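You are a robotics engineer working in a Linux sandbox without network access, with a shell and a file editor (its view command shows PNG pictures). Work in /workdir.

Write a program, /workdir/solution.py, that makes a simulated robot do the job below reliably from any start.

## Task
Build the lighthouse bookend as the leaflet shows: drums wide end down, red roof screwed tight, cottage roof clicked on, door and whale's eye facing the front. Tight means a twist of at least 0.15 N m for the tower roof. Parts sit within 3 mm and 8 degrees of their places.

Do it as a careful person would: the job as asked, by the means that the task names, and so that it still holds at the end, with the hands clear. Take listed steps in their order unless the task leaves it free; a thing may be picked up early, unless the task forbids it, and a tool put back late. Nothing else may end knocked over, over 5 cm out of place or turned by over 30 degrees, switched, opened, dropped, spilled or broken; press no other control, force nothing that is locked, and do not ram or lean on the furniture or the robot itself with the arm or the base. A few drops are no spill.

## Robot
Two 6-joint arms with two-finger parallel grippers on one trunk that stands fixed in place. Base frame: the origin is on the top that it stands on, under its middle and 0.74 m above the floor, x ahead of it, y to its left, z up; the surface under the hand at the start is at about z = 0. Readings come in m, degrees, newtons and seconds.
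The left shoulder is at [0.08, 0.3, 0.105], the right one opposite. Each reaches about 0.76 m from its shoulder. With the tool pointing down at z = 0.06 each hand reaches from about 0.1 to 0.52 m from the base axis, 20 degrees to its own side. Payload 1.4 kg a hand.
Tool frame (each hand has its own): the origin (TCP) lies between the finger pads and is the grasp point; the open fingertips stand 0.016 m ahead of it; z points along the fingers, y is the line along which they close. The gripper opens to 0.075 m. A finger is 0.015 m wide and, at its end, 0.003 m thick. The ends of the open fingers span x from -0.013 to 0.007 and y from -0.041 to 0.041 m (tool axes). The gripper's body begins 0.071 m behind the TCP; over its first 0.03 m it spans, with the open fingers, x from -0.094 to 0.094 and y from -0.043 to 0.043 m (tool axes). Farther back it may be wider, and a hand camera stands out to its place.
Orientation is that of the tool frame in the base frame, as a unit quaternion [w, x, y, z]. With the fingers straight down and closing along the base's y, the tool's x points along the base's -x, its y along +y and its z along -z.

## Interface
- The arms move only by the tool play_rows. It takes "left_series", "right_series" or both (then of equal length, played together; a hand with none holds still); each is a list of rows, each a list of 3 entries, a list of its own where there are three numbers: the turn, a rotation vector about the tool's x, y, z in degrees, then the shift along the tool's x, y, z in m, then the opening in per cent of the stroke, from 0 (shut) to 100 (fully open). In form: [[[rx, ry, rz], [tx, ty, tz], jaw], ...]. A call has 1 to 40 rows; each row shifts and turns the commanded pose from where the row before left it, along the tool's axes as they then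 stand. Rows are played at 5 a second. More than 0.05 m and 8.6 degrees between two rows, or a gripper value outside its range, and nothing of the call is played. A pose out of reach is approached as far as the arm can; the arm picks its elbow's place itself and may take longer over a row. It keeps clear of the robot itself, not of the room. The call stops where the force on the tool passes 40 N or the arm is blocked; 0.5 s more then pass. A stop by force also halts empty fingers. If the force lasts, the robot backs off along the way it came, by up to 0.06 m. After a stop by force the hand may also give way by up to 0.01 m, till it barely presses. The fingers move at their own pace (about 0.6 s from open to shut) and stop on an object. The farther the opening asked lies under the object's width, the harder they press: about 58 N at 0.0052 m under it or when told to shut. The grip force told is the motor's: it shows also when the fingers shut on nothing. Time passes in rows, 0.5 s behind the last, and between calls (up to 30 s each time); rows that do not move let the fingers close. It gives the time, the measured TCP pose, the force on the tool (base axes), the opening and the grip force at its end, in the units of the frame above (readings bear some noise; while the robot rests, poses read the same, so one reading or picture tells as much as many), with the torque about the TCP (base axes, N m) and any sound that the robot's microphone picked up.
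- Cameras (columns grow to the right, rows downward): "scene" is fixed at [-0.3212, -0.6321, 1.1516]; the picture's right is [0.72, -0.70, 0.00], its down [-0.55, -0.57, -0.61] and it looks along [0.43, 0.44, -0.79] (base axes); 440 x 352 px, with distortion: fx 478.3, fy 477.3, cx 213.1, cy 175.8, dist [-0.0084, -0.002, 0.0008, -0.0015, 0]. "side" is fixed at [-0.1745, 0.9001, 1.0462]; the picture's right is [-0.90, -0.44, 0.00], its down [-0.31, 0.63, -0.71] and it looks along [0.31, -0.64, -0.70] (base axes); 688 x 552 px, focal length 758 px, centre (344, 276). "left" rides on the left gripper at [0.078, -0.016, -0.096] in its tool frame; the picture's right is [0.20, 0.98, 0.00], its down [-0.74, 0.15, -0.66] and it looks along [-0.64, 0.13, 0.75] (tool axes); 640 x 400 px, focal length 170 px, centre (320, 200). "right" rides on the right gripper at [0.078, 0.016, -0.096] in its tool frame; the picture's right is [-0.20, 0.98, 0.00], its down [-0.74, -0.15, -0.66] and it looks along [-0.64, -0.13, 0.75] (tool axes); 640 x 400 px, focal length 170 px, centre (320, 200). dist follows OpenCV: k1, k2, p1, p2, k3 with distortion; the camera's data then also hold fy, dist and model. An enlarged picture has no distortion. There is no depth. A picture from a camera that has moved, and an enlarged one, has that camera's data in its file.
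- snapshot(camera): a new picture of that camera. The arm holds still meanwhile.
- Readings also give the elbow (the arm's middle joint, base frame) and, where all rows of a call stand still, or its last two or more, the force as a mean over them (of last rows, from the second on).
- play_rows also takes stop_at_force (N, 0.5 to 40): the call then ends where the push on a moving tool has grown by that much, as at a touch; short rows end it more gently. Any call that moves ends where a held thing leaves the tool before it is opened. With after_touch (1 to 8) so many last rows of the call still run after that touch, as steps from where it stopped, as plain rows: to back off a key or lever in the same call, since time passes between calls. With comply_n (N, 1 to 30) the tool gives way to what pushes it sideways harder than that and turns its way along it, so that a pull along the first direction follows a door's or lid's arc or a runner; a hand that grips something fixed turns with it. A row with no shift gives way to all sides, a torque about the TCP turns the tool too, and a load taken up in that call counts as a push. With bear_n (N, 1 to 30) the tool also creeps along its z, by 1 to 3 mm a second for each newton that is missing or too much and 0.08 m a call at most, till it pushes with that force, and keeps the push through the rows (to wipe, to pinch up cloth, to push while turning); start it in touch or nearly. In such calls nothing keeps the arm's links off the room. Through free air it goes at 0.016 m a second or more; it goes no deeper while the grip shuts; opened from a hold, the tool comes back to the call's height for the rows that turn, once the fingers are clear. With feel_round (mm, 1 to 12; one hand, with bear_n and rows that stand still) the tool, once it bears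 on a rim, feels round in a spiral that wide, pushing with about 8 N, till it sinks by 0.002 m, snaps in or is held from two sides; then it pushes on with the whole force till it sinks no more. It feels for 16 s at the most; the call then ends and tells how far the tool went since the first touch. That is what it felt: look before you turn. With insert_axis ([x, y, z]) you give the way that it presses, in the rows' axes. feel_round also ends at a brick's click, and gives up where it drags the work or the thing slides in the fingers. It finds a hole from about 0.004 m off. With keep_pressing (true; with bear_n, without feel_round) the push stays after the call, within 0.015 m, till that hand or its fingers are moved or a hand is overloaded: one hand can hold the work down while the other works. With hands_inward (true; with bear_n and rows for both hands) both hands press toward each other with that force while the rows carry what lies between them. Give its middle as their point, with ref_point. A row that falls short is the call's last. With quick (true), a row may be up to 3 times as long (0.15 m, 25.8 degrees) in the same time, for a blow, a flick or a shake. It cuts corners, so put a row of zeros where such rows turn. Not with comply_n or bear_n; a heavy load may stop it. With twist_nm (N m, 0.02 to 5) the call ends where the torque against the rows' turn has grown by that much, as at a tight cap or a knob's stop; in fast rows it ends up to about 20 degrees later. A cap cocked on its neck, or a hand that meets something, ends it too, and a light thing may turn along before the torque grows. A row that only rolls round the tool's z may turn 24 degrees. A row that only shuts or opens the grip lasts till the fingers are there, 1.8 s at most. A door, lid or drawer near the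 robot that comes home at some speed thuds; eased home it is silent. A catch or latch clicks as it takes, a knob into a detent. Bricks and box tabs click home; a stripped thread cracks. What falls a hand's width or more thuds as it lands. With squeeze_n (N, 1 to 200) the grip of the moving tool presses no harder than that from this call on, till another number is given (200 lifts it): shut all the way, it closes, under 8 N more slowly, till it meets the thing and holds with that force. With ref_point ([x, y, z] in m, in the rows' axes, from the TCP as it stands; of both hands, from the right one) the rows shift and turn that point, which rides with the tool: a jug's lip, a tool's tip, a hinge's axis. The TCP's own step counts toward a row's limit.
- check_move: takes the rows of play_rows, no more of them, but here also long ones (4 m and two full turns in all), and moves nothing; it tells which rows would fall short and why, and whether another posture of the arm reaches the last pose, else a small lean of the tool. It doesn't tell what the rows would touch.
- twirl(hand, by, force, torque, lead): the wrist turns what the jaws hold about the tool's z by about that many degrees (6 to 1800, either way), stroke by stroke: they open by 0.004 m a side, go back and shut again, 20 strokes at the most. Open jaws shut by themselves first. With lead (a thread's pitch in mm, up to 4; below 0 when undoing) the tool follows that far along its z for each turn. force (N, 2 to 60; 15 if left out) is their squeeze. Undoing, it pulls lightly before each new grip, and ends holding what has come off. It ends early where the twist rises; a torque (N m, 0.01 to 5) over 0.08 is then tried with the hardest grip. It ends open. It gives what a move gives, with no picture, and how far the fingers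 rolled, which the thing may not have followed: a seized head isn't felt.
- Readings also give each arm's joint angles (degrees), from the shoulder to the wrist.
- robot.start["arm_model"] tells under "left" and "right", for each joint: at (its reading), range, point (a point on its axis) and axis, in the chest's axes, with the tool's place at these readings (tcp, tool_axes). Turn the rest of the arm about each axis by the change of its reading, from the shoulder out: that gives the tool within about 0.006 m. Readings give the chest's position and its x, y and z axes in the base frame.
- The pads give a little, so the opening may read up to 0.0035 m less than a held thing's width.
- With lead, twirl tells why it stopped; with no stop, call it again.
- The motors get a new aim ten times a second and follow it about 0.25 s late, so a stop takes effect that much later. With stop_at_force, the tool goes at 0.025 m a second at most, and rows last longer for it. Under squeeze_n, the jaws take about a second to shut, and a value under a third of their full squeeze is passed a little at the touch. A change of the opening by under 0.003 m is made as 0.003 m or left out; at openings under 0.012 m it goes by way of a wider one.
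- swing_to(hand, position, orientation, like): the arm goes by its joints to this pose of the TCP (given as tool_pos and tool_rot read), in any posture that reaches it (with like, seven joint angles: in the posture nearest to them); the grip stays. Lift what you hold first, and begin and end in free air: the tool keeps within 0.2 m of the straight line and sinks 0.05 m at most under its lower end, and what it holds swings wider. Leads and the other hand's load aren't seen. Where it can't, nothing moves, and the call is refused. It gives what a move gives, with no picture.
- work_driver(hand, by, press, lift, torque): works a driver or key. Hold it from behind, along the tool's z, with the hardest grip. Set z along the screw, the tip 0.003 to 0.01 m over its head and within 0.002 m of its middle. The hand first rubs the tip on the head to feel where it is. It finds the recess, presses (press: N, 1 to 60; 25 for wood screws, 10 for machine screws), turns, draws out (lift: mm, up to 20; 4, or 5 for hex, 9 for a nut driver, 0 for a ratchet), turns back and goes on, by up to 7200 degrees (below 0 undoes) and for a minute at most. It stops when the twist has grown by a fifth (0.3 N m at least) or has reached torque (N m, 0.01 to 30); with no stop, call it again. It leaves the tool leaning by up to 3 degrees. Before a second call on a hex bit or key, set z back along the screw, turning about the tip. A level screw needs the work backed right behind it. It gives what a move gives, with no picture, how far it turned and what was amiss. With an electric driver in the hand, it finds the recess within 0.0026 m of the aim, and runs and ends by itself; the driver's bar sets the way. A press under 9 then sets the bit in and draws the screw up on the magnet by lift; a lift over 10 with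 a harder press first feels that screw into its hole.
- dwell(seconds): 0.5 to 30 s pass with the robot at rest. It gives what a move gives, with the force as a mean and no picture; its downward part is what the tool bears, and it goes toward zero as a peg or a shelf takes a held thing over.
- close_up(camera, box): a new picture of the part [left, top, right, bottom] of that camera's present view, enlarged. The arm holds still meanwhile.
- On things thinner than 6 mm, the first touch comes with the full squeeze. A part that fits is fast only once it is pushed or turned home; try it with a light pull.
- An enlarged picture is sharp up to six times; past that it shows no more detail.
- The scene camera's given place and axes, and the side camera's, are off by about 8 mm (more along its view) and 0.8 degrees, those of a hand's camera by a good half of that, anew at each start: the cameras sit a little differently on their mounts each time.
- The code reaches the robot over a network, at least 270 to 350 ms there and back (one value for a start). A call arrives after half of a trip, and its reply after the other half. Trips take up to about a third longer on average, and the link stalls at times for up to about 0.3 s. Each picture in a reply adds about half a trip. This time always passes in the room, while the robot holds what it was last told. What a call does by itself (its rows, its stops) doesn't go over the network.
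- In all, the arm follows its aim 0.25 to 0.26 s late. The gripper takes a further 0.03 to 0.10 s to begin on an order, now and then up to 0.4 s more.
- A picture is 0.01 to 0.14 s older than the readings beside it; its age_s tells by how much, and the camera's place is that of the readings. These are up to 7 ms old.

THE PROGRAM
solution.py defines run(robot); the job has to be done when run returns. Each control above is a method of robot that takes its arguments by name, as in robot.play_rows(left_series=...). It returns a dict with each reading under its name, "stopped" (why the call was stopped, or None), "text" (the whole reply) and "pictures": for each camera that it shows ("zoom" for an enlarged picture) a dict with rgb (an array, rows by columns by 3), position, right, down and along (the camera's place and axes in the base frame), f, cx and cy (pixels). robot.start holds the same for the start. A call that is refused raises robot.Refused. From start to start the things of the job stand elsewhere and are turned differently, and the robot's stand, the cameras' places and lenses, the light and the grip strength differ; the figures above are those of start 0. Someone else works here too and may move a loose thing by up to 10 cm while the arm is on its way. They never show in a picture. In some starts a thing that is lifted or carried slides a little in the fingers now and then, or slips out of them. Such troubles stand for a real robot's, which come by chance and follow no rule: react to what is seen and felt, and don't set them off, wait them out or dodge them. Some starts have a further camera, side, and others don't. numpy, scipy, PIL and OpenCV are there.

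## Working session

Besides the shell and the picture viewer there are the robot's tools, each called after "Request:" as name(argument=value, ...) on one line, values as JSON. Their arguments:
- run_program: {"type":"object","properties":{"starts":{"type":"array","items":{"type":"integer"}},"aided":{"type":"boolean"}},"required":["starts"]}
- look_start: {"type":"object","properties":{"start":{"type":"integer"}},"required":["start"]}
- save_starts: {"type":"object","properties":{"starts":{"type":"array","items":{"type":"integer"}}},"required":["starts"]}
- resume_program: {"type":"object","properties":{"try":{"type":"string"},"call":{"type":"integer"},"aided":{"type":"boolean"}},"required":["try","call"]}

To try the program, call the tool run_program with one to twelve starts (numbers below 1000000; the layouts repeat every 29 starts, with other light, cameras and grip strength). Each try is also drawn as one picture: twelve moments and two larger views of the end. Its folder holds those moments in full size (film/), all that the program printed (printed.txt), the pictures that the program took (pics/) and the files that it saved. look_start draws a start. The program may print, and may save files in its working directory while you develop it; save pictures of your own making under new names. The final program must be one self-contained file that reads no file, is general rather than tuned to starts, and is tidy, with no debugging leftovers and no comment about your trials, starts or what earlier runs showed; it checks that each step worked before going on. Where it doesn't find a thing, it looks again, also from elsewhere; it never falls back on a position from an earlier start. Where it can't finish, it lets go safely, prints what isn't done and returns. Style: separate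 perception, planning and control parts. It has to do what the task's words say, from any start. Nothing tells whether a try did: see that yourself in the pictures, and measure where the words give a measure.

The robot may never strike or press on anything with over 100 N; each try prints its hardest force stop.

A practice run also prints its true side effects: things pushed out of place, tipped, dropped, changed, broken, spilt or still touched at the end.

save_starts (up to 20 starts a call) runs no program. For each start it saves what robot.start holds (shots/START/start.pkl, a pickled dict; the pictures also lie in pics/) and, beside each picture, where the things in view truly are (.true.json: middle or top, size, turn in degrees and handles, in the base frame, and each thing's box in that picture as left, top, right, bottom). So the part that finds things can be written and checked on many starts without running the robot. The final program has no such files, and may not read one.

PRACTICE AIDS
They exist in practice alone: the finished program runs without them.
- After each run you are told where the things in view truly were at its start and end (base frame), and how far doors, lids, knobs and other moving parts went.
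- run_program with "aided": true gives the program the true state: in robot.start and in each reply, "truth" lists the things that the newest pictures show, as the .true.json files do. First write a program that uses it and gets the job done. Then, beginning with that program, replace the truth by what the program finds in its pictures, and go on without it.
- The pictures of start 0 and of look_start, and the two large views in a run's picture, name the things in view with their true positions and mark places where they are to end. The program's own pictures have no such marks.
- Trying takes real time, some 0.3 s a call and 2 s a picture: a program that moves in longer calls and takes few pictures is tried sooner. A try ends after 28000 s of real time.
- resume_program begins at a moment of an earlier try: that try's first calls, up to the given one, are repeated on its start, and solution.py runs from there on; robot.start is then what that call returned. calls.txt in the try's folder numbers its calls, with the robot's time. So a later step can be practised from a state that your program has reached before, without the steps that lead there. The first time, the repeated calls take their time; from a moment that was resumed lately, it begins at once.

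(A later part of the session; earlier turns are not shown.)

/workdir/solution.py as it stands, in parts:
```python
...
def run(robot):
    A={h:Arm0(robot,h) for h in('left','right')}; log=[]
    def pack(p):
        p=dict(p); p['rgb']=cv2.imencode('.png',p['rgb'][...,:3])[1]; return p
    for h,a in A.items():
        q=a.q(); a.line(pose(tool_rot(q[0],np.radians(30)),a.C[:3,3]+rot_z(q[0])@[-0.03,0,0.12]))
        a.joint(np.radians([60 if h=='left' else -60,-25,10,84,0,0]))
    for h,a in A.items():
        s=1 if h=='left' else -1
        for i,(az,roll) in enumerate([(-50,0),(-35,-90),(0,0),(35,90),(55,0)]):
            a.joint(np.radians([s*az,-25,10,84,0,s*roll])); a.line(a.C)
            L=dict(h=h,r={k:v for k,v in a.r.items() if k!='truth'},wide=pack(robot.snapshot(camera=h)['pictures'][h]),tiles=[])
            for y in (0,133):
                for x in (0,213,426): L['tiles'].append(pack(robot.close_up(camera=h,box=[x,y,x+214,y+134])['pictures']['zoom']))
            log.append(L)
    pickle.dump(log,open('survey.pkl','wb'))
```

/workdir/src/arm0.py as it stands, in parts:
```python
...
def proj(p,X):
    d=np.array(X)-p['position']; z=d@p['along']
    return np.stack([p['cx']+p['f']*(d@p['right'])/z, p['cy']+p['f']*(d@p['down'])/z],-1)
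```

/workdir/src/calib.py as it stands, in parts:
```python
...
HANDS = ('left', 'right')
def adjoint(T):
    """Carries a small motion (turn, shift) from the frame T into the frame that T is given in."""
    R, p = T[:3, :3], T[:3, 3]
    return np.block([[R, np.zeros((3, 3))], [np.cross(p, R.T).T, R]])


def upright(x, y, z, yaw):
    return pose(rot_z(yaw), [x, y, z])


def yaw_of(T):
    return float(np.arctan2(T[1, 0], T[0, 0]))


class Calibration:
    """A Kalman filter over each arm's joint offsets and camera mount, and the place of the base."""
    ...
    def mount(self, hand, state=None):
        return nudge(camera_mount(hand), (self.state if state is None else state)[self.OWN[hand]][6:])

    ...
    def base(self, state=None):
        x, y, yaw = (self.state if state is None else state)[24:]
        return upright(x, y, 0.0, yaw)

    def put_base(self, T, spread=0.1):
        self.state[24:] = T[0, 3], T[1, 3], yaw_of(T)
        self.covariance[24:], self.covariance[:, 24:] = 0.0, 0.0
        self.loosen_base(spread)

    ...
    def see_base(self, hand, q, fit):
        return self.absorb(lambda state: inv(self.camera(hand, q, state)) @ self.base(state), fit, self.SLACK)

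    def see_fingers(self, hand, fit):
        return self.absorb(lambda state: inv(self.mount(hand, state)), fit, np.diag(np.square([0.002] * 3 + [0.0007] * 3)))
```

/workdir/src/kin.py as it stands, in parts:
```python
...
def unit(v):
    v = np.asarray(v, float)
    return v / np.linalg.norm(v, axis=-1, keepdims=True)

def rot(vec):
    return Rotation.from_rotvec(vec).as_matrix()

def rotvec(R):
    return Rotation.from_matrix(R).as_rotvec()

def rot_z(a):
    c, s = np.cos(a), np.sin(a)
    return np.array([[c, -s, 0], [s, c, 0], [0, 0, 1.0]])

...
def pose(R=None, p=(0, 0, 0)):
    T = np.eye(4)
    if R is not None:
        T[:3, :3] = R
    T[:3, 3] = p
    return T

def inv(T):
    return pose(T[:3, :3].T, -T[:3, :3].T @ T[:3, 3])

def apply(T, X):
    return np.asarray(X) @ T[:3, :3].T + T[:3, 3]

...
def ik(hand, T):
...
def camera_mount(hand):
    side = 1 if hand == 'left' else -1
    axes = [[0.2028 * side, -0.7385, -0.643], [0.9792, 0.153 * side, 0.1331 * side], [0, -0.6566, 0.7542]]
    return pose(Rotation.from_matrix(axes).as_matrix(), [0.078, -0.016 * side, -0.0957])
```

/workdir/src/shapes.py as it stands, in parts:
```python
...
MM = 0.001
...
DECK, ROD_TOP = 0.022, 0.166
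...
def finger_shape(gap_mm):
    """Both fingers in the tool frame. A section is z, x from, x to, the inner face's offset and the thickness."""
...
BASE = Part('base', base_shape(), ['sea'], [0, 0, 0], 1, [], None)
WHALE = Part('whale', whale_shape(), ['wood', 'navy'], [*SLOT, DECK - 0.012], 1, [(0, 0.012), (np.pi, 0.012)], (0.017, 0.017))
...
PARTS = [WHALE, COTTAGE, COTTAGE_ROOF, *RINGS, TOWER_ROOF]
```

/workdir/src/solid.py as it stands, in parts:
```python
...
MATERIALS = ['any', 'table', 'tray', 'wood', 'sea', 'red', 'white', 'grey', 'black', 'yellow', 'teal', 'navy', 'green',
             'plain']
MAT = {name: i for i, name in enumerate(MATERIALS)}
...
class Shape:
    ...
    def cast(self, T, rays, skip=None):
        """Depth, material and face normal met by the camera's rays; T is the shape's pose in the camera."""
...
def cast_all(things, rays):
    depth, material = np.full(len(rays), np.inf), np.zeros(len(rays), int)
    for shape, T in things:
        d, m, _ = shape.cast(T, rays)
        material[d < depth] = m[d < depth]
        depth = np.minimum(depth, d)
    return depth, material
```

View /workdir/tmp/a.png

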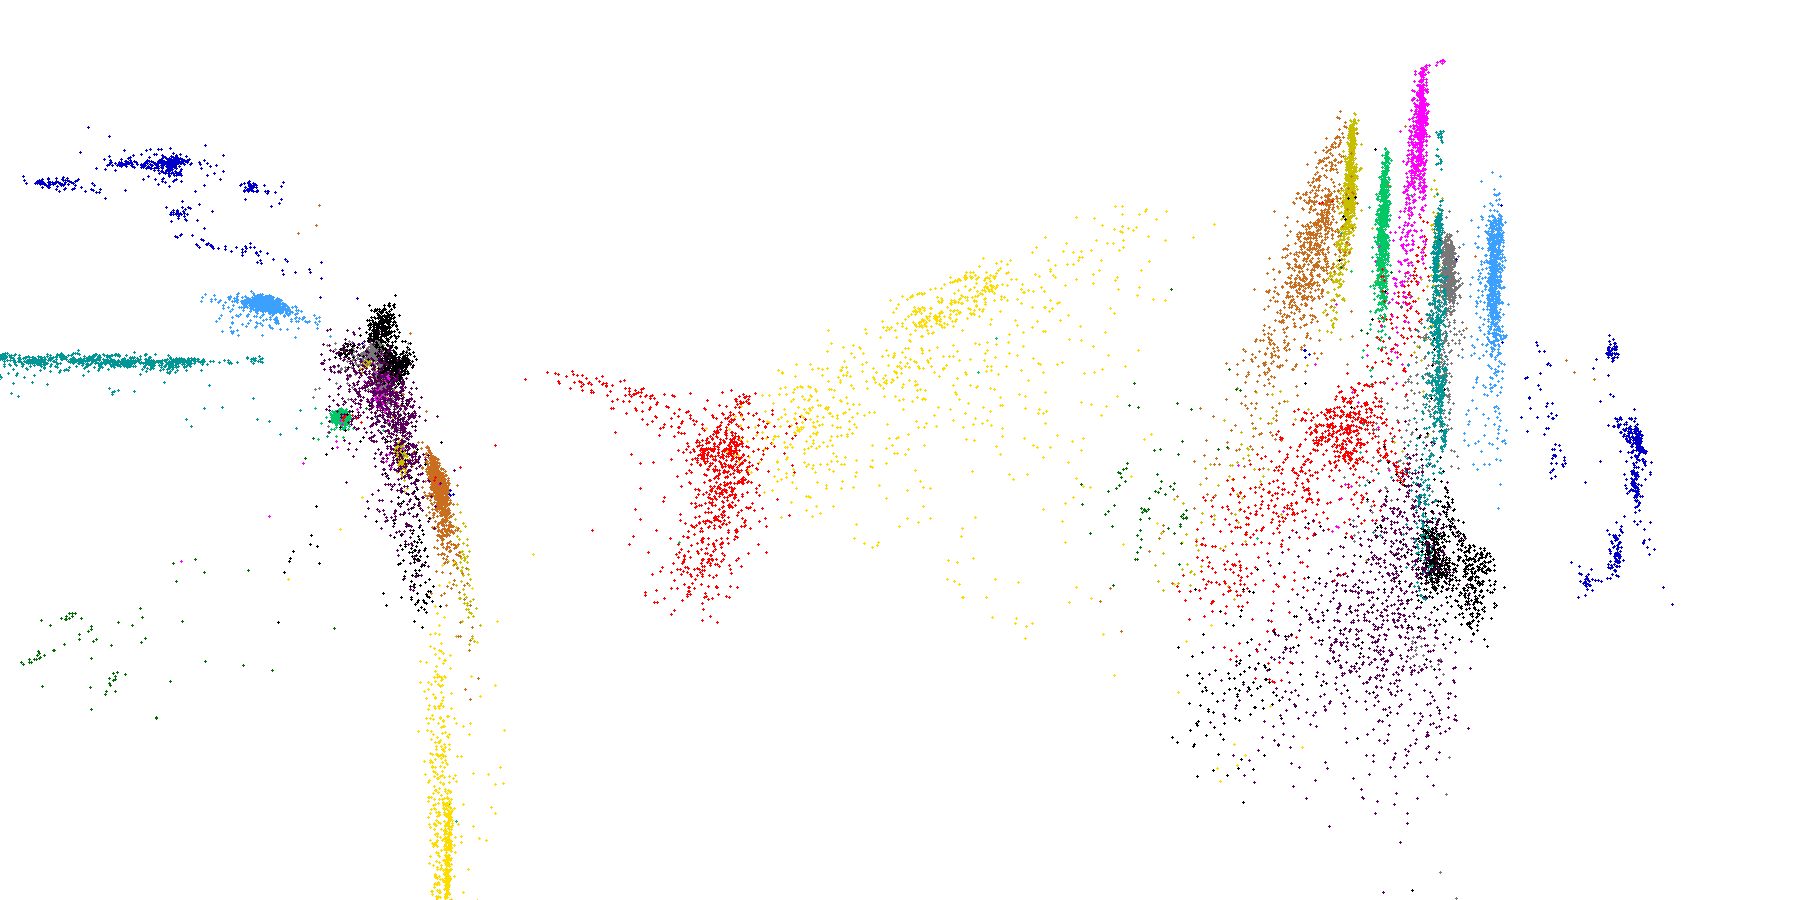

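```bash
cd /workdir; cat > src/vis.py <<'E'
from shapes import *
from scipy.ndimage import gaussian_filter1d

# Each material's shade in light and in shadow, and its spread: log red/green and log blue/green against the table's,
# and log brightness.
SHADES = {
    'table': [(0.0, 0.0, 5.35), (0.03, -0.10, 4.3), (0.03, 0.045, 0.25)],
    'tray': [(-0.2, 0.105, 5.25), (-0.19, 0.06, 4.2), (0.035, 0.04, 0.25)],
    'wood': [(0.115, -0.03, 5.35), (0.2, -0.38, 4.15), (0.035, 0.08, 0.25)],
    'sea': [(-0.42, 0.45, 5.15), (-0.5, 0.38, 4.1), (0.09, 0.055, 0.3)],
    'red': [(0.7, 0.12, 4.8), (1.1, -0.2, 3.9), (0.22, 0.22, 0.4)],
    'white': [(-0.05, 0.24, 5.6), (-0.03, 0.15, 4.75), (0.03, 0.045, 0.18)],
    'grey': [(-0.09, 0.31, 5.0), (-0.05, 0.17, 4.05), (0.035, 0.045, 0.2)],
    'black': [(-0.05, 0.33, 3.9), (0.03, -0.3, 3.4), (0.08, 0.11, 0.32)],
    'yellow': [(0.14, -0.7, 4.9), (0.17, -1.7, 4.2), (0.07, 0.2, 0.35)],
    'teal': [(-0.55, 0.27, 5.1), (-1.6, 0.26, 4.2), (0.15, 0.055, 0.45)],
    'navy': [(-0.4, 0.62, 4.3), (-1.2, 0.88, 4.2), (0.15, 0.11, 0.4)],
    'green': [(-0.7, -0.3, 4.4), (-1.2, -0.65, 4.1), (0.25, 0.2, 0.4)]}
SHADE_LOW, SHADE_STEP, SHADE_BINS = np.array([-1.8, -1.9, 3.0]), np.array([0.02, 0.02, 0.1]), np.array([165, 150, 28])


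def shade(rgb):
    x = np.log(rgb + 15)
    return np.stack([x[..., 0] - x[..., 1], x[..., 2] - x[..., 1], x.mean(-1)], -1)


@lru_cache(maxsize=None)
def likeness_table():
    """How like each material each shade is, from 0 to 255."""
    grid = (np.indices(SHADE_BINS).reshape(3, -1).T * SHADE_STEP + SHADE_LOW).astype(np.float32)
    distance = np.zeros((len(MATERIALS), len(grid)), np.float32)
    for name, (light, shadow, spread) in SHADES.items():
        offset, run = (grid - light) / spread, np.subtract(shadow, light) / spread
        distance[MAT[name]] = np.square(offset - np.clip(offset @ run / (run @ run), 0, 1)[:, None] * run).sum(1)
    nearest = np.minimum(distance[1:-1].min(0), 5)
    return (255 * np.exp(-np.maximum(distance - nearest, 0) / 6)).astype(np.uint8)


def table_tint(rgb):
    """The table's hue in this camera: the one that, with a tray's beside it, covers most of the picture."""
    hue = shade(cv2.blur(rgb, (3, 3)))[::2, ::2, :2].reshape(-1, 2)
    counts = np.histogram2d(*hue.T, bins=100, range=[(-0.505, 0.495), (-0.805, 0.195)])[0]
    counts = np.sqrt(cv2.GaussianBlur(counts, (0, 0), 1.2))
    score = (counts * (0.2 * counts.max() + np.roll(counts, (20, -10), (0, 1))))[42:73, 32:72]
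    i, j = np.unravel_index(score.argmax(), score.shape)
    return np.array([-0.08 + 0.01 * i, -0.48 + 0.01 * j, 0.0])


class Picture:
    def __init__(self, rgb, f, centre, tint):
        self.rgb, self.f, self.c, self.tint = np.ascontiguousarray(rgb, np.float32), f, np.asarray(centre, float), tint
        self.size = np.array(rgb.shape[1::-1])

    def project(self, X):
        return X[..., :2] / np.maximum(X[..., 2:], 1e-4) * self.f + self.c

    def rays(self, uv):
        return unit(np.concatenate([(uv - self.c) / self.f, np.ones(uv.shape[:-1] + (1,))], -1))

    def inside(self, uv, border=0):
        return ((uv >= border) & (uv <= self.size - 1 - border)).all(-1)

    def sample(self, uv):
        flat = np.clip(uv, -1e4, 1e4).astype(np.float32).reshape(-1, 1, 2)
        out = [cv2.remap(self.rgb, part[..., 0], part[..., 1], cv2.INTER_LINEAR, borderMode=cv2.BORDER_REPLICATE)
               for part in np.split(flat, np.arange(30000, len(flat), 30000)) if len(part)]
        return (np.concatenate(out) if out else np.zeros(0)).reshape(uv.shape[:-1] + (3,))

    def shades(self, rgb):
        bins = np.clip(np.rint((shade(rgb) - self.tint - SHADE_LOW) / SHADE_STEP), 0, SHADE_BINS - 1).astype(int)
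        return np.ravel_multi_index(np.moveaxis(bins, -1, 0), SHADE_BINS)

    def likeness(self, uv, *materials):
        """How like any one of the materials the picture is at these places, from 0 to 1."""
        shades = self.shades((self.sample(uv - 0.5) + self.sample(uv + 0.5)) / 2)
        return np.max([likeness_table()[m, shades] for m in materials], 0) / 255

    def piece(self, corner, size, scale):
        """A part of the picture at a smaller scale."""
        smooth = cv2.GaussianBlur(self.rgb, (0, 0), 0.45 / scale)
        warp = np.array([[scale, 0, -corner[0] * scale], [0, scale, -corner[1] * scale]])
        rgb = cv2.warpAffine(smooth, warp, tuple(np.ceil(size * scale).astype(int).tolist()), borderMode=cv2.BORDER_REPLICATE)
        return Picture(rgb, self.f * scale, (self.c - corner) * scale, self.tint)

    def cover(self, things, grow=1):
        """Where these shapes, posed in the camera, lie in the picture."""
        mask = np.zeros(self.rgb.shape[:2], np.uint8)
        for shape, T in things:
            for solid in shape.solids:
                seen = apply(T, solid.points)
                if seen[:, 2].max() > 0.01:
                    seen[:, 2] = np.maximum(seen[:, 2], 0.01)
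                    cv2.fillConvexPoly(mask, cv2.convexHull(np.rint(self.project(seen)).astype(np.int32)), 1)
        return cv2.dilate(mask, np.ones((2 * grow + 1, 2 * grow + 1))) > 0

    def open_at(self, uv, cover):
        at = np.clip(np.rint(uv), 0, self.size - 1).astype(int)
        return self.inside(uv) & ~cover[at[..., 1], at[..., 0]]


def across(normal):
    return normal @ np.array([[0.0, 1], [-1, 0]])


def outline(shape, T, picture, others=(), count=400, spacing=3.0):
    """Points on the shape's visible edges: place, pixel, normal in the picture and the materials on both sides."""
    E, eye = shape.edges, inv(T)[:3, 3]
    view = unit(eye - E[:, :3])
    first, second = (view * E[:, 6:9]).sum(1), (view * E[:, 9:12]).sum(1)
    shown = np.where(E[:, 12] > 0, np.maximum(first, second) > 0.02, (first > 0) != (second > 0))
    E, owner = E[shown], shape.owner[shown]
    cuts = np.ceil(np.linalg.norm(E[:, 3:6] - E[:, :3], axis=1) / 0.004).astype(int)
    edge = np.repeat(np.arange(len(E)), cuts)
    step = (E[edge, 3:6] - E[edge, :3]) / cuts[edge, None]
    start = E[edge, :3] + step * (np.arange(len(edge)) - np.repeat(np.cumsum(cuts) - cuts, cuts))[:, None]
    a, b = apply(T, start), apply(T, start + step)
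    ua, ub = picture.project(a), picture.project(b)
    length = np.linalg.norm(ub - ua, axis=1) * (a[:, 2] > 0.01) * (b[:, 2] > 0.01) * picture.inside((ua + ub) / 2, 3)
    run = np.cumsum(length)
    total = run[-1] if len(run) else 0.0
    at = np.arange(0.5, total, max(spacing, total / count))
    k = np.searchsorted(run, at)
    X = start[k] + step[k] * (1 - (run[k] - at) / length[k])[:, None]
    seen = apply(T, X)
    uv, far = picture.project(seen), np.linalg.norm(seen, axis=1)
    normal = across(unit(ub[k] - ua[k]))
    keep = picture.inside(uv, 3) & (shape.cast(T, unit(seen), owner[edge[k]])[0] > far - 0.0004)
    sides, faces, depths = [], [], []
    for sign in (-1, 1):
        rays = picture.rays(uv + sign * 2.0 * normal)
        depth, material, face = shape.cast(T, rays)
        if others:
            behind, stuff = cast_all(others, rays)
            material = np.where(behind < depth, stuff, material)
            keep &= cast_all(others, picture.rays(uv + sign * 4.0 * normal))[0] > far - 0.002
        sides.append(material)
        faces.append(face)
        depths.append(np.minimum(depth, 9.0))
    same = (sides[0] == sides[1]) & ((faces[0] * faces[1]).sum(1) > 0.9) & (np.abs(depths[0] - depths[1]) < 0.004)
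    keep &= ~same & (np.minimum(*depths) < 9.0)
    return X[keep], uv[keep], normal[keep], np.stack(sides, 1)[keep]


def interior(shape, T, picture, others=(), count=18):
    """A grid of pixels on the shape's visible, painted faces, and the material at each."""
    corners = np.clip(picture.project(apply(T, shape.points)), 0, picture.size - 1)
    uv = np.stack(np.meshgrid(*np.linspace(corners.min(0), corners.max(0), count).T), -1).reshape(-1, 2)
    depth, material, _ = shape.cast(T, picture.rays(uv))
    keep = (depth < cast_all(others, picture.rays(uv))[0]) & (material != MAT['plain'])
    return uv[keep], material[keep]


def colour_agreement(shape, T, picture, others=()):
    uv, material = interior(shape, T, picture, others)
    return float(np.mean(likeness_table()[material, picture.shades(picture.sample(uv))]) / 255) if len(uv) else 0.0


def edge_mark(slope, brightness):
    contrast = slope / (brightness + 25)
    return contrast ** 2 / (contrast ** 2 + 0.03 ** 2)


def find_edges(picture, uv, normal, sides, reach):
    """Offset of the likeliest edge along each normal, how well it is marked, and that with its colours weighed in."""
    step = max(0.5, reach / 24)
    n = int(np.ceil(reach / step)) + int(np.ceil(3.0 / step)) + 2
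    t = np.arange(-n, n + 1) * step
    line = uv[:, None] + t[None, :, None] * normal[:, None]
    colour = sum(picture.sample(line + k * across(normal)[:, None]) for k in (-1.2, 0, 1.2)) / 3
    slope = np.linalg.norm(gaussian_filter1d(colour, max(0.9 / step, 0.8), axis=1, order=1), axis=2) / step
    smooth = gaussian_filter1d(colour, 1.0 / step, axis=1)
    peak = (slope >= np.roll(slope, 1, 1)) & (slope > np.roll(slope, -1, 1)) & (np.abs(t) <= reach) & picture.inside(line, 1)
    mark = edge_mark(slope, smooth.max(2)) * peak
    weight, shades, gap = mark.copy(), picture.shades(smooth), max(1, int(round(2.5 / step)))
    for own, other, shift in ((sides[:, :1], sides[:, 1:], gap), (sides[:, 1:], sides[:, :1], -gap)):
        beside = np.roll(shades, shift, 1)
        weight *= np.where(own == MAT['any'], 1 - 0.6 / 255 * likeness_table()[other, beside] * (other != MAT['plain']),
                           0.15 + 0.85 / 255 * likeness_table()[own, beside])
    best = (weight * np.exp(-(t / reach) ** 2)).argmax(1).clip(1, 2 * n - 1)
    row = np.arange(len(uv))
    before, here, after = (slope[row, best + k] for k in (-1, 0, 1))
    shift = 0.5 * (before - after) / np.minimum(before - 2 * here + after, -1e-6)
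    return t[best] + shift.clip(-0.5, 0.5) * step, mark[row, best], weight[row, best]


class Fit:
    """A shape's pose in the camera, what the edges tell of it, and how well edges and colours agree (0 to 1)."""

    def __init__(self, T, information=np.zeros((6, 6)), found=0.0, colour=0.0, count=0):
        self.T, self.information, self.found, self.colour, self.count = T, information, found, colour, count
        self.quality = found * min(1.0, colour / 0.7) * min(1.0, count / 40)


def fit_shape(shape, T0, covariance, pictures, reach, others=(), start=None):
    """Moves the shape from T0 (known with this covariance) onto the edges within `reach` metres of it."""
    prior, T, fine = np.linalg.inv(covariance), T0 if start is None else start, 0
    while fine < 2:
        marks = []
        for picture in pictures:
            X, uv, normal, sides = outline(shape, T, picture, others, count=300)
            if len(X) > 5:
                pixels = float(np.clip(reach * picture.f / np.median(apply(T, X)[:, 2]), 2.5, 70))
                offset, mark, weight = find_edges(picture, uv, normal, sides, pixels)
                marks.append((picture, X, normal, uv + offset[:, None] * normal, mark, weight, pixels))
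        if not marks:
            return Fit(T)
        for shrink in (1.0, 0.6, 0.4, 0.25, 0.2, 0.2):
            information, pull, hits = np.zeros((6, 6)), np.zeros(6), []
            for picture, X, normal, goal, mark, weight, pixels in marks:
                seen = apply(T, X)
                miss = ((goal - picture.project(seen)) * normal).sum(1)
                gain = normal * picture.f / seen[:, 2:]
                gain = np.column_stack([gain, -(gain * seen[:, :2]).sum(1) / seen[:, 2]]) @ T[:3, :3]
                J = np.hstack([np.cross(X, gain), gain])
                scale = max(0.6, pixels * shrink * 0.5)
                w = weight / (1 + (miss / scale) ** 2) ** 2 / (max(1.0, scale) ** 2 * max(1.0, len(X) / 100))
                information += J.T @ (J * w[:, None])
                pull += J.T @ (w * miss)
                hits.append((np.abs(miss) < 1.2) & (mark > 0.25))
            T = nudge(T, np.linalg.solve(information + prior, pull - prior @ twist(inv(T0) @ T)))
        fine += max(m[-1] for m in marks) <= 2.5
        reach *= 0.5
    hits = np.concatenate(hits)
    return Fit(T, information, float(hits.mean()), colour_agreement(shape, T, marks[0][0], others), len(hits))


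def slide(T, point, picture, shift, normal):
    """The pose moved square to `normal` so that its `point` shifts by so many pixels."""
    seen = apply(T, point)
    ray = picture.rays(picture.project(seen) + shift)
    return pose(T[:3, :3], T[:3, 3] + ray * np.clip((seen @ normal) / (ray @ normal), 0.02, 1.5) - seen)


def search(shape, poses, picture, reach, normal, others=()):
    """Slides each pose by up to `reach` metres to where edges and colours match best. Gives them best first."""
    middle = (shape.points.min(0) + shape.points.max(0)) / 2
    seen = np.vstack([apply(T, shape.points) for T in poses])
    corners = np.clip(picture.project(seen), -0.3 * picture.size, 1.3 * picture.size)
    pixels = reach * picture.f / max(np.median(seen[:, 2]), 0.05)
    scale = min(1.0, 70 / max(np.ptp(corners, axis=0).max(), pixels, 1.0))
    n = int(np.ceil(pixels * scale))
    corner = corners.min(0) - (n + 6) / scale
    small = picture.piece(corner, np.ptp(corners, axis=0) + 2 * (n + 6) / scale, scale)
    grid = np.stack(np.meshgrid(*map(np.arange, small.size)), -1)
    hidden = small.cover(others) | ~picture.inside(grid / scale + corner)
    shades = small.shades(small.rgb)
    paints = sorted({solid.material for solid in shape.solids} - {MAT['plain']})
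    colours = {m: np.where(hidden, 0.4, likeness_table()[m, shades] / 255) for m in paints}
    own = np.max(list(colours.values()), 0)
    gx, gy = (cv2.Sobel(small.rgb, cv2.CV_32F, *d) / 8 for d in ((1, 0), (0, 1)))
    edges = [np.where(hidden, 0.3, edge_mark(np.linalg.norm(gx * np.cos(a) + gy * np.sin(a), axis=2) / 2, small.rgb.max(2)))
             for a in np.arange(8) * np.pi / 8]

    def mean(maps, uv):
        at = np.clip(np.rint(uv), n, small.size - n - 1).astype(int)
        return sum(m[v - n:v + n + 1, u - n:u + n + 1] for m, (u, v) in zip(maps, at)) / max(len(at), 1)

    results, offsets = [], np.arange(-n, n + 1)
    for T in poses:
        _, uv, facing, sides = outline(shape, T, small, count=90, spacing=1.5)
        inner, material = interior(shape, T, small, count=12)
        if len(uv) < 8 or len(inner) < 4:
            continue
        outer = np.vstack([(uv + sign * 3 * facing)[sides[:, k] == MAT['any']] for k, sign in enumerate((-1, 1))])
        bins = np.rint(np.arctan2(facing[:, 1], facing[:, 0]) / np.pi * 8).astype(int) % 8
        score = (mean([colours[m] for m in material], inner) + mean([edges[b] for b in bins], uv)
                 - 0.4 * mean([own] * len(outer), outer) - 0.03 * (offsets[:, None] ** 2 + offsets ** 2) / n ** 2)
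        v, u = np.unravel_index(score.argmax(), score.shape)
        results.append((score[v, u], slide(T, middle, small, np.array([u - n, v - n]), normal)))
    return [T for _, T in sorted(results, key=lambda result: -result[0])]
E
cat >> src/kin.py <<'E'

def twist(T):
    return np.concatenate([rotvec(T[:3, :3]), T[:3, 3]])

def nudge(T, d):
    return T @ pose(rot(d[:3]), d[3:6])
E
cat > src/scene.py <<'E'
from calib import *

CELL = 0.005
GROUND = np.stack(np.meshgrid(np.arange(-0.02, 0.7, CELL), np.arange(-0.66, 0.86, CELL), indexing='ij'), -1)


def spread(*sigmas):
    return np.diag(np.square(sigmas))


def at_height(xy, z):
    return np.concatenate([xy, np.broadcast_to(z, xy.shape[:-1])[..., None]], -1)


def best_fit(fits):
    return max(fits, key=lambda fit: fit.quality, default=Fit(np.eye(4)))


class View:
    """What one hand's camera shows while the arm rests: the whole picture, and close-ups on demand."""

    def __init__(self, robot, hand, gap, scene):
        self.robot, self.hand, self.scene = robot, hand, scene
        self.fingers = finger_shape(round(gap / MM))
        data = robot.snapshot(camera=hand)['pictures'][hand]
        if hand not in scene.tints:
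            scene.tints[hand] = table_tint(data['rgb'][:240, :, :3].astype(np.float32))
        self.wide = self.picture(data)
        axes = Rotation.from_matrix(np.array([data['right'], data['down'], data['along']]).T).as_matrix()
        self.q = ik(hand, pose(axes, data['position']) @ inv(camera_mount(hand)))

    def picture(self, data):
        return Picture(data['rgb'][..., :3], data['f'], [data['cx'] - 0.5, data['cy'] - 0.5], self.scene.tints[self.hand])

    @property
    def camera(self):
        return self.scene.calibration.camera(self.hand, self.q)

    @property
    def tool(self):
        """The tool's pose in the camera."""
        return inv(self.scene.calibration.mount(self.hand))

    def shows(self, T, point, border=6):
        seen = apply(T, point)
        return bool(seen[2] > 0.03 and self.wide.inside(self.wide.project(seen), border))

    def zoom(self, seen, margin):
        """A close-up of these points (in the camera's axes) with a margin in metres round them."""
        uv = np.clip(self.wide.project(seen), 0, self.wide.size)
        span = np.ptp(uv, axis=0) + 2 * margin * self.wide.f / max(np.median(seen[:, 2]), 0.05)
        size = np.rint(self.wide.size * np.clip((span / self.wide.size).max(), 1 / 6, 1))
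        if size[0] > 0.75 * self.wide.size[0]:
            return self.wide
        corner = np.clip(np.rint((uv.min(0) + uv.max(0) - size) / 2), 0, self.wide.size - size)
        box = [int(v) for v in (*corner, *(corner + size))]
        return self.picture(self.robot.close_up(camera=self.hand, box=box)['pictures']['zoom'])

    def others(self, but=(), near=None):
        """The fingers and the known things, posed in the camera; with `near`, only parts that lie close to that place."""
        back, things = inv(self.camera), [(self.fingers, self.tool)]
        for part, T in self.scene.poses.items():
            if part not in but and (near is None or part is BASE or np.linalg.norm(T[:2, 3] - near[:2]) < 0.1):
                things.append((part.shape, back @ T))
        held = self.scene.held.get(self.hand)
        if held and held[0] not in but:
            things.append((held[0].shape, self.tool @ held[1]))
        return things


class Scene:
    """What is known of the table top, and the ways of finding it out."""

    def __init__(self):
        self.calibration = Calibration()
        self.tints = {}
        self.poses = {}
        self.merit = {}
        self.held = {}
        self.seated = []

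    def set_base(self, T):
        self.poses[BASE] = T
        for part in self.seated:
            self.poses[part] = T @ part.seat

    def calibrate_fingers(self, view):
        """Finds where the camera sits on the hand from the fingers in its picture."""
        picture = view.zoom(apply(view.tool, [[0.006, -0.05, 0.016], [0.006, 0.05, 0.016], [0.006, 0, -0.035]]), 0.012)
        ahead = np.array([0, 0, 1.0])
        poses = [pose(None, ahead * d) @ view.tool for d in (-0.01, -0.005, 0, 0.005, 0.01)]
        fit = best_fit(fit_shape(view.fingers, view.tool, spread(*[0.004] * 3, *[0.006] * 3), [picture], 0.005, start=T)
                       for T in search(view.fingers, poses, picture, 0.016, ahead)[:3])
        return fit.found > 0.6 and self.calibration.see_fingers(view.hand, fit)

    def candidates(self, part, view, cover):
        """Places on the table at which the picture has the part's colour with bare ground round it, best first."""
        picture, back, level = view.wide, inv(view.camera), 0.003 + (DECK if part is BASE else part.height / 2)
        places = at_height(GROUND[::1 + (part is BASE), ::1 + (part is BASE)].reshape(-1, 2), level)
        seen = apply(back, places)
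        uv = picture.project(seen)
        keep = picture.open_at(uv, cover) & (seen[:, 2] > 0.03) & (np.linalg.norm(seen, axis=1) < 0.75)
        places = places[keep][picture.likeness(uv[keep], *part.colours) > 0.5]
        away = places - view.camera[:3, 3]
        circle = at_height(np.array([(np.cos(a), np.sin(a)) for a in np.arange(12) * np.pi / 6]), 0.0)
        inner, outer = {BASE: (0.035, 0.14), WHALE: (0.01, 0.05)}.get(part, (0.5 * part.radius, 1.3 * part.radius + 0.003))
        lean = at_height(away[:, :2] / -away[:, 2:] * min(part.height, 0.03) / 2, 0.0)
        stretch = (at_height(unit(away[:, :2]), 0.0) @ circle.T)[..., None] * lean[:, None]
        shares = []
        for ring, materials in ((places[:, None] + inner * circle, part.colours),
                                (places[:, None] + outer * circle + stretch, [MAT['table'], MAT['tray']])):
            uv = picture.project(apply(back, ring))
            shares.append(np.where(picture.open_at(uv, cover), picture.likeness(uv, *materials), 0.45).mean(1))
        score, found = shares[0] ** 2 * (0.2 + 0.8 * shares[1]), []
        while len(found) < 3 and len(score) and score.max() > 0.3:
            found.append(places[score.argmax()])
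            score[np.linalg.norm(places - found[-1], axis=1) < 1.2 * part.radius] = 0
        return found

    def fit_base(self, view, poses, reach, extra=()):
        """The best fit of the base near these poses (in the camera)."""
        back, others = inv(view.camera), view.others(but=[BASE])
        if BASE in self.poses:
            others = view.others(but=[BASE, *self.seated]) + [(p.shape, poses[0] @ p.seat) for p in self.seated]
        if reach > 0.012:
            poses = search(BASE.shape, poses, view.wide, reach, back[:3, 2], others[:1])[:3]
        fits, doubt = [], self.calibration.doubt(view.hand, view.q)
        for T in poses:
            carry = adjoint(inv(T))
            covariance = carry @ doubt @ carry.T + spread(0, 0, 6 * reach, reach, reach, 0)
            others = [view.others()[0], *view.others(but=[BASE, *self.seated])[1:], *[(p.shape, T @ p.seat) for p in self.seated]]
            fits.append(fit_shape(BASE.shape, T, covariance, [view.wide], min(reach, 0.02), others))
        return best_fit(fits)

    def find_base(self, view):
        """Looks for the base all over the picture, or near its last place once that is known."""
        back, calibration = inv(view.camera), self.calibration
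        fit = Fit(np.eye(4))
        if BASE in self.poses:
            for reach in (0.006, 0.04):
                if fit.quality < 0.62:
                    fit = best_fit([fit, self.fit_base(view, [back @ self.poses[BASE]], reach)])
        if fit.quality < 0.62:
            for place in self.candidates(BASE, view, view.wide.cover(view.others(but=[BASE])[:1]))[:2]:
                poses = [back @ upright(*place[:2], 0, yaw) for yaw in np.arange(30) * np.pi / 15]
                fit = best_fit([fit, self.fit_base(view, poses, 0.07)])
        if fit.quality < 0.58 or fit.count < 80:
            return None
        world = view.camera @ fit.T
        if world[2, 2] < 0.98 or abs(world[2, 3]) > 0.06:
            return None
        if BASE not in self.poses or not calibration.see_base(view.hand, view.q, fit):
            if fit.quality < 0.68:
                return None
            calibration.put_base(world)
            calibration.see_base(view.hand, view.q, fit)
        self.set_base(calibration.base())
        return fit

    def fit_part(self, part, view, place, reach, yaw=None, picture=None):
        """Fits a part that stands upright within `reach` of a place; gives the fit and its pose on the table."""
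        back, others = inv(view.camera), view.others(but=[part], near=place)
        yaws = [yaw or 0.0] if yaw is not None or not part.turns else np.arange(24 // part.turns) * np.pi / 12
        poses = [back @ upright(*place, a) for a in yaws]
        picture = picture or view.zoom(apply(poses[0], part.shape.points), reach + 0.005 * bool(part.turns))
        covariance = spread(0.03, 0.03, 0.3 if part.turns else 0.001, 0.02, 0.02, 0.015)
        fits = []
        for T in search(part.shape, poses, picture, reach, back[:3, 2], others)[:4]:
            fit = fit_shape(part.shape, T, covariance, [picture], 0.005, others)
            world = view.camera @ fit.T
            if abs(world[2, 3] - 0.004) < 0.007 + 0.04 * view.camera[2, 3] and world[2, 2] > 0.98:
                fits.append(fit)
        fit = best_fit(fits)
        return fit, view.camera @ fit.T

    def note(self, part, view, fit, world):
        """Takes a sighting as the part's place, unless a better one is known for it or for that spot."""
        far = np.linalg.norm(fit.T[:3, 3])
        merit = fit.quality - 0.6 * far
        rivals = [other for other, T in self.poses.items() if other not in (BASE, part, *self.seated)
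                  and np.linalg.norm(T[:2, 3] - world[:2, 3]) < 0.02]
        if fit.quality < 0.5 or any(self.merit.get(other, -1) > merit for other in [part, *rivals]):
            return False
        for other in rivals:
            self.forget(other)
        eye, middle = view.camera[:3, 3], apply(world, part.middle)
        if far > 0.25:
            middle = eye + (middle - eye) * (eye[2] - 0.004 - part.middle[2]) / (eye[2] - middle[2])
        self.poses[part], self.merit[part] = upright(*(middle - part.middle), yaw_of(world)), merit
        return True

    def forget(self, part):
        self.poses.pop(part, None)
        self.merit.pop(part, None)

    def find_parts(self, view, parts):
        """Looks for these parts all over the picture."""
        cover = view.wide.cover(view.others(but=PARTS))
        for part in parts:
            for place in self.candidates(part, view, cover):
                far = np.linalg.norm(place - view.camera[:3, 3])
                taken = [other for other, T in self.poses.items()
                         if np.linalg.norm(T[:2, 3] - place[:2]) < 0.02 and self.merit.get(other, 0) > 0.45]
                if not taken and self.merit.get(part, -1) < min(0.45, 0.75 - 0.6 * far):
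                    reach = 0.03 if part is WHALE else 0.015
                    self.note(part, view, *self.fit_part(part, view, np.array([*place[:2], 0.004]), reach))
E
cat > src/dev.py <<'E'
from scene import *
import pickle,glob,json,time
np.set_printoptions(precision=2,suppress=True,linewidth=200)
DM=np.array([57.3,57.3,57.3,1e3,1e3,1e3])
def draw(pic,things,k=1,others=(),col=(255,0,255)):
    im=cv2.resize(pic.rgb.astype('u1'),None,fx=k,fy=k,interpolation=cv2.INTER_CUBIC)
    for sh,T in things:
        X,uv,n,s=outline(sh,T,pic,others,count=500,spacing=3)
        for u in (uv+0.5)*k-0.5: cv2.circle(im,(int(round(u[0]*8)),int(round(u[1]*8))),6,col,-1,cv2.LINE_AA,3)
    return im
def sheet(ims,out,cols=3):
    h=max(i.shape[0] for i in ims); w=max(i.shape[1] for i in ims)
    W=np.zeros((h*((len(ims)+cols-1)//cols),w*cols,3),'u1')
    for i,im in enumerate(ims): W[i//cols*h:i//cols*h+im.shape[0],i%cols*w:i%cols*w+im.shape[1]]=im
    cv2.imwrite(out,W[...,::-1])
def unpack(p):
    p=dict(p); p['rgb']=cv2.imdecode(p['rgb'],1); return p
def truth_of(s):
    return {x['name']:x for x in json.load(open(glob.glob(f'/workdir/shots/{s%29}/pics/*scene.true.json')[0]))['things']}
SURVEYS=[29,32,34,37,40,44,47,48,50,52,56]
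def survey(s):
    log=pickle.load(open(f'/workdir/runs/011_start{s}/survey.pkl','rb'))
    for L in log: L['wide']=unpack(L['wide']); L['tiles']=[unpack(t) for t in L['tiles']]
    return log
NAMES={'base':'bookend base','whale':'toy whale','cottage':'toy cottage'}
def true_pose(TR,part):
    t=TR[NAMES.get(part.name,part.name)]
    T=upright(*t['centre'][:2],t['foot_top_z'][0],np.radians(t['yaw']))
    return T@pose(None,[-.0024,0,0]) if part is WHALE else T
class Replay:
    """offline stand-in for the robot's cameras"""
    n=0
    def __init__(s,L): s.L=L
    def snapshot(s,camera): return {'pictures':{camera:s.L['wide']}}
    def close_up(s,camera,box):
        Replay.n+=1; w=s.L['wide']; k=min(640/(box[2]-box[0]),3.0); W,H=int((box[2]-box[0])*k),int((box[3]-box[1])*k); f=w['f']*k; cx=(w['cx']-box[0])*k; cy=(w['cy']-box[1])*k
        out=np.zeros((H,W,3),'u1')
        for t in [w]+s.L['tiles']:
            a=f/t['f']; M=np.array([[a,0,cx-.5-a*(t['cx']-.5)],[0,a,cy-.5-a*(t['cy']-.5)]])
            g=1 if t is w else np.mean(w['rgb'][max(0,int(w['cy']-t['cy']*w['f']/t['f'])):,max(0,int(w['cx']-t['cx']*w['f']/t['f'])):][:133,:213])/t['rgb'].mean()
            cv2.warpAffine(np.clip(t['rgb']*g,0,255).astype('u1'),M,(W,H),out,cv2.INTER_LINEAR,cv2.BORDER_TRANSPARENT)
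        return {'pictures':{'zoom':dict(rgb=out,f=f,cx=cx,cy=cy)}}
E
cat > t_survey.py <<'E'
import sys; sys.path.insert(0,'src')
from dev import *
for s in ([int(a) for a in sys.argv[1:]] or SURVEYS):
    TR=truth_of(s); log=survey(s); sc=Scene(); t0=time.time(); Replay.n=0; info=[]; done=set(); views=[]
    for i in (0,5,2,7,1,6,3,8,4,9):
        L=log[i]; v=View(Replay(L),L['h'],.075,sc); views.append(v)
        if v.hand not in done and sc.calibrate_fingers(v): done.add(v.hand)
        f=sc.find_base(v); info.append('%.2f'%f.quality if f else '-')
        sc.find_parts(v,PARTS)
    print(s,'%.0fs'%(time.time()-t0),Replay.n,len(done),[sc.tints[h][:2].round(2).tolist() for h in HANDS],' '.join(info))
    o=[]
    for p in [BASE]+PARTS:
        if p not in sc.poses: o.append(p.name+' MISSING'); continue
        T=true_pose(TR,p); e=np.linalg.norm(sc.poses[p][:2,3]-T[:2,3])*1e3; a=np.degrees(yaw_of(inv(T)@sc.poses[p])*p.turns); a=(a+180)%360-180
        o.append('%.0f'%e+('/%.0f°'%a if p.turns else '')+'(%.2f)'%sc.merit.get(p,0))
    print('    ',' '.join(o))
    for v in views: v.robot=None
    pickle.dump((sc.calibration,{p.name:T for p,T in sc.poses.items()},sc.tints),open(f'tmp/scene{s}.pkl','wb'))
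E
python3 t_survey.py
```

```text
29 5s 36 2 [[0.12, -0.32], [0.1, -0.32]] 0.94 0.66 0.87 0.91 0.85 0.68 - - - -
     5/-1°(0.00) 10/-1°(0.78) 10/180°(0.57) 19/-2°(0.76) 3(0.68) 5(0.65) 4(0.64) 3(0.61) 4(0.59) 14(0.50) 6(0.63) 7(0.67)
32 5s 47 2 [[0.02, -0.21], [0.01, -0.21]] - - 0.85 0.63 0.92 - 0.88 0.74 0.59 -
     17/1°(0.00) 11/3°(0.81) 18/3°(0.78) 19/7°(0.67) 36(0.59) 11(0.55) 7(0.61) 5(0.66) 9(0.51) 4(0.50) 49(0.47) 14(0.62)
34 5s 25 2 [[0.06, -0.31], [0.03, -0.26]] 0.97 0.84 - 0.98 0.92 0.96 0.68 0.86 - -
     3/-1°(0.00) 4/-1°(0.76) 7/180°(0.71) 21/4°(0.52) 23(0.59) 17(0.67) 16(0.63) 15(0.68) 2(0.62) 20(0.57) 17(0.62) 18(0.70)
37 4s 37 2 [[0.07, -0.31], [0.07, -0.31]] 0.90 - 0.92 - 0.91 - 0.97 0.70 0.92 -
     5/-1°(0.00) 17/-4°(0.70) 14/-4°(0.74) 19/-8°(0.62) 2(0.70) 9(0.55) 6(0.61) 25(0.62) 7(0.55) 16(0.60) 8(0.63) 9(0.68)
40 4s 38 2 [[0.09, -0.31], [0.07, -0.29]] 0.95 0.95 0.93 0.96 0.97 - 0.99 0.76 - -
     6/-1°(0.00) 11/-2°(0.64) 9/-2°(0.71) 12/-4°(0.57) 10(0.55) 11(0.57) 9(0.63) 7(0.67) 12(0.55) 3(0.58) 10(0.55) 9(0.70)
44 3s 18 2 [[0.08, -0.27], [0.07, -0.27]] 0.96 0.91 0.89 0.80 0.93 0.95 0.88 0.80 - -
     2/1°(0.00) 17/0°(0.48) 15/-180°(0.53) 9/2°(0.70) 3(0.59) 5(0.68) 6(0.64) 7(0.63) 3(0.65) 3(0.52) 9(0.66) 9(0.66)
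47 4s 40 2 [[0.12, -0.32], [0.11, -0.32]] 0.93 0.65 0.91 0.99 0.92 - 0.84 0.89 0.83 -
     9/-1°(0.00) 5/-1°(0.66) 7/179°(0.75) 6/-2°(0.71) 2(0.52) 10(0.59) 9(0.58) 8(0.71) 9(0.50) 1(0.63) 9(0.63) 9(0.69)
48 7s 64 2 [[0.06, -0.27], [0.13, -0.3]] - 0.93 - 0.99 0.93 - - 0.88 - -
     101/1°(0.00) 11/-0°(0.69) 6/-180°(0.79) 6/1°(0.73) 13(0.65) 19(0.57) 11(0.54) 19(0.56) 24(0.49) 27(0.59) 13(0.57) 161(0.47)
50 4s 25 2 [[0.08, -0.21], [0.04, -0.2]] 0.93 0.86 0.91 0.94 0.77 0.90 0.81 - - -
     3/0°(0.00) 3/2°(0.79) 20/177°(0.47) 21/-3°(0.58) 6(0.57) 14(0.56) 11(0.59) 9(0.63) 11(0.56) 6(0.45) 15(0.56) 16(0.67)
52 4s 22 2 [[0.05, -0.29], [0.08, -0.31]] 0.96 0.94 0.79 0.95 0.94 0.84 0.90 0.90 - -
     6/-1°(0.00) 13/-1°(0.48) 7/-1°(0.65) 4/-2°(0.68) 4(0.61) 4(0.65) 3(0.54) 2(0.69) 3(0.60) 13(0.48) 3(0.59) 4(0.70)
56 4s 51 2 [[0.07, -0.29], [0.04, -0.26]] 0.88 0.75 0.90 - 0.94 - 0.95 0.88 0.84 -
     3/-1°(0.00) 9/-3°(0.73) 6/177°(0.73) 10/-6°(0.65) 4(0.65) 6(0.57) 4(0.64) 18(0.61) 5(0.54) 8(0.63) 22(0.53) 6(0.68)
```

```bash
cd /workdir; python3 - <<'E'
s=open('src/scene.py').read()
s=s.replace("""        self.merit = {}
        self.held""","""        self.merit = {}
        self.sightings = {}
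        self.calibrated = set()
        self.held""")
s=s.replace("""        self.set_base(calibration.base())
        return fit
""","""        self.calibrated.add(view.hand)
        self.set_base(calibration.base())
        for part in self.sightings:
            self.poses[part] = self.place_of(part)
        return fit
""")
a=s.index("        eye, middle = view.camera[:3, 3], apply(world"); b=s.index("    def find_parts")
s=s[:a]+'''        self.sightings[part], self.merit[part] = (view.hand, view.q, fit.T), merit
        self.poses[part] = self.place_of(part)
        return True

    def place_of(self, part):
        """Where a sighting puts the part. From afar its size tells the distance less well than the table's plane."""
        hand, q, T = self.sightings[part]
        camera = self.calibration.camera(hand, q)
        eye, middle = camera[:3, 3], apply(camera @ T, part.middle)
        if np.linalg.norm(T[:3, 3]) > 0.25:
            middle = eye + (middle - eye) * (eye[2] - 0.004 - part.middle[2]) / (eye[2] - middle[2])
        return upright(*(middle - part.middle), yaw_of(camera @ T))

    def forget(self, part):
        for record in (self.poses, self.merit, self.sightings):
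            record.pop(part, None)

'''+s[b:]
s=s.replace("""        fit = best_fit(fits)
        return fit, view.camera @ fit.T
""","""        fit = best_fit(fits)
        if part is COTTAGE and fit.quality:
            fit = fit_shape(part.shape, door_side(fit.T, picture), covariance, [picture], 0.001, others)
        return fit, view.camera @ fit.T
""")
s=s.replace('''class View:''','''def door_side(T, picture):
    """The cottage's pose or that pose turned half round, whichever has the door where the picture shows it."""
    facing = T if inv(T)[1, 3] < 0 else T @ pose(rot_z(np.pi))
    marks = np.array([(x, -0.016, z) for x in (-0.013, -0.002, 0.002, 0.013) for z in (0.013, 0.017)])
    painted = picture.likeness(picture.project(apply(facing, marks)), MAT['white']).mean() < 0.4
    return facing if painted else facing @ pose(rot_z(np.pi))


class View:''')
open('src/scene.py','w').write(s)
s=open('t_survey.py').read()
s=s.replace("for i in (0,5,2,7,1,6,3,8,4,9):","for i in (0,2,1,3,4,0,5,7,6,8,9,5):").replace("        sc.find_parts(v,PARTS)","        if v.hand in sc.calibrated: sc.find_parts(v,PARTS)")
open('t_survey.py','w').write(s)
E
python3 t_survey.py
```

```text
29 7s 38 2 [[0.12, -0.32], [0.1, -0.32]] 0.94 0.87 0.83 - - 0.94 0.86 0.95 0.98 - - 0.93
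     5/1°(0.00) 7/0°(0.78) 14/-0°(0.55) 9/1°(0.76) 3(0.67) 5(0.65) 4(0.64) 3(0.61) 4(0.59) 12(0.50) 5(0.63) 6(0.67)
32 6s 31 2 [[0.02, -0.21], [0.01, -0.21]] - 0.85 0.89 0.86 - 0.92 0.63 - - 0.74 - 0.76
     18/0°(0.00) 22/0°(0.54) 20/180°(0.61) 17/1°(0.70) 20(0.53) 20(0.55) 20(0.57) 19(0.66) 21(0.51) 24(0.50) 18(0.54) 19(0.62)
34 8s 43 2 [[0.06, -0.31], [0.03, -0.26]] 0.97 0.99 0.90 0.91 - 0.94 0.62 0.93 0.72 0.83 - 0.94
     7/-1°(0.00) 3/-1°(0.75) 3/179°(0.68) 12/-1°(0.52) 0(0.59) 16(0.67) 14(0.63) 13(0.68) 11(0.62) 10(0.57) 14(0.62) 15(0.70)
37 4s 25 2 [[0.07, -0.31], [0.07, -0.31]] 0.90 0.92 0.91 0.97 0.92 0.93 - - - - - -
     3/-1°(0.00) 9/-1°(0.70) 8/-1°(0.73) 9/-1°(0.62) 1(0.70) 3(0.55) 2(0.61) 5(0.62) 2(0.55) 12(0.60) 4(0.63) 4(0.68)
40 4s 29 2 [[0.09, -0.31], [0.07, -0.29]] 0.95 0.94 0.95 0.99 - 0.94 0.95 0.96 - 0.77 - 0.89
     7/-1°(0.00) 11/-2°(0.64) 10/-2°(0.70) 11/-2°(0.57) 6(0.58) 4(0.58) 4(0.63) 1(0.67) 5(0.54) 5(0.58) 2(0.55) 3(0.70)
44 4s 18 2 [[0.08, -0.27], [0.07, -0.27]] 0.96 0.89 0.94 0.89 - 0.90 0.91 0.79 0.94 0.79 - 0.93
     1/1°(0.00) 12/-0°(0.48) 10/0°(0.51) 9/3°(0.71) 4(0.59) 5(0.68) 3(0.64) 2(0.63) 5(0.65) 11(0.52) 3(0.66) 4(0.66)
47 4s 26 2 [[0.12, -0.32], [0.11, -0.32]] 0.93 0.66 0.91 0.87 0.83 0.94 0.91 0.98 - 0.85 - 0.94
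     9/-1°(0.00) 12/-1°(0.66) 8/-1°(0.75) 9/-1°(0.71) 12(0.53) 13(0.58) 11(0.57) 9(0.70) 12(0.50) 9(0.61) 11(0.65) 12(0.69)
48 7s 40 2 [[0.06, -0.27], [0.13, -0.3]] - - 0.93 - - 0.85 0.92 0.99 0.93 0.85 - 0.91
     101/0°(0.00) 11/-1°(0.69) 10/-0°(0.78) 10/-0°(0.73) 13(0.65) 23(0.68) 22(0.57) 21(0.64) 17(0.69) 17(0.59) 28(0.62) 28(0.62)
50 7s 34 2 [[0.08, -0.21], [0.04, -0.2]] 0.93 0.60 0.75 0.66 - 0.92 0.68 0.74 0.90 - - 0.91
     7/-0°(0.00) 3/2°(0.79) 5/-0°(0.49) 9/2°(0.58) 7(0.57) 8(0.56) 8(0.59) 9(0.63) 8(0.56) 13(0.67) 10(0.56) 10(0.67)
52 4s 21 2 [[0.05, -0.29], [0.08, -0.31]] 0.96 0.96 0.94 0.93 - 0.96 0.96 0.96 0.83 0.89 - 0.93
     3/-1°(0.00) 14/-2°(0.48) 9/-2°(0.65) 8/-3°(0.58) 4(0.61) 9(0.65) 8(0.54) 5(0.69) 7(0.59) 6(0.63) 8(0.59) 10(0.70)
56 4s 33 2 [[0.07, -0.29], [0.04, -0.26]] 0.88 0.86 0.94 0.95 0.86 0.86 0.73 - - 0.89 - 0.85
     3/-1°(0.00) 6/-1°(0.73) 4/-1°(0.71) 4/-1°(0.65) 2(0.67) 3(0.56) 2(0.64) 4(0.61) 2(0.53) 7(0.63) 5(0.53) 3(0.65)
```

```bash
cd /workdir; cat > /tmp/s7.py <<'E'
import sys; sys.path.insert(0,'/workdir/src')
from dev import *
ims=[]
for s in SURVEYS:
    TR=truth_of(s); log=survey(s); sc=Scene(); sc.calibration,P,sc.tints=pickle.load(open(f'tmp/scene{s}.pkl','rb')); o=[]
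    for i in (5,7,8):
        v=View(Replay(log[i]),'right',.075,sc); T=P['cottage']
        if not v.shows(inv(v.camera)@T,COTTAGE.middle): continue
        pic=v.zoom(apply(inv(v.camera)@T,COTTAGE.shape.points),.015)
        f,W=sc.fit_part(COTTAGE,v,T[:3,3],.015,picture=pic); e=np.degrees(yaw_of(inv(true_pose(TR,COTTAGE))@W)); c=unit(inv(f.T)[:3,3]-[0,0,.013])[1]
        o.append('q%.2f e%.0f c%.2f'%(f.quality,e,c))
        if abs(e)>90 and f.quality>.4: im=draw(pic,[(COTTAGE.shape,f.T)],2); ims.append(cv2.resize(im,(480,300)))
    print(s,o)
sheet(ims,'tmp/a.png',3)
E
python3 /tmp/s7.py
```

```text
29 ['q0.99 e0 c-0.56', 'q0.99 e0 c-0.42', 'q0.92 e0 c-0.24']
32 ['q0.97 e2 c-0.39', 'q0.90 e2 c-0.27']
34 ['q0.86 e179 c0.09', 'q0.94 e-1 c-0.19', 'q1.00 e-1 c-0.62']
37 ['q0.22 e147 c-0.03', 'q0.19 e150 c-0.31']
40 ['q0.90 e-0 c-0.41', 'q0.92 e-1 c-0.28', 'q0.76 e0 c-0.18']
44 ['q0.99 e1 c-0.35', 'q0.86 e1 c-0.25']
47 ['q0.96 e-1 c-0.43', 'q0.67 e-0 c-0.32']
48 ['q0.97 e-0 c-0.41', 'q0.96 e-1 c-0.32', 'q0.86 e-0 c-0.26']
50 ['q0.99 e2 c-0.47', 'q0.99 e2 c-0.34', 'q0.92 e2 c-0.22']
52 ['q0.97 e-1 c0.42', 'q0.99 e-1 c0.32', 'q0.94 e-1 c0.18']
56 ['q0.89 e1 c-0.21', 'q0.67 e179 c0.05']
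```

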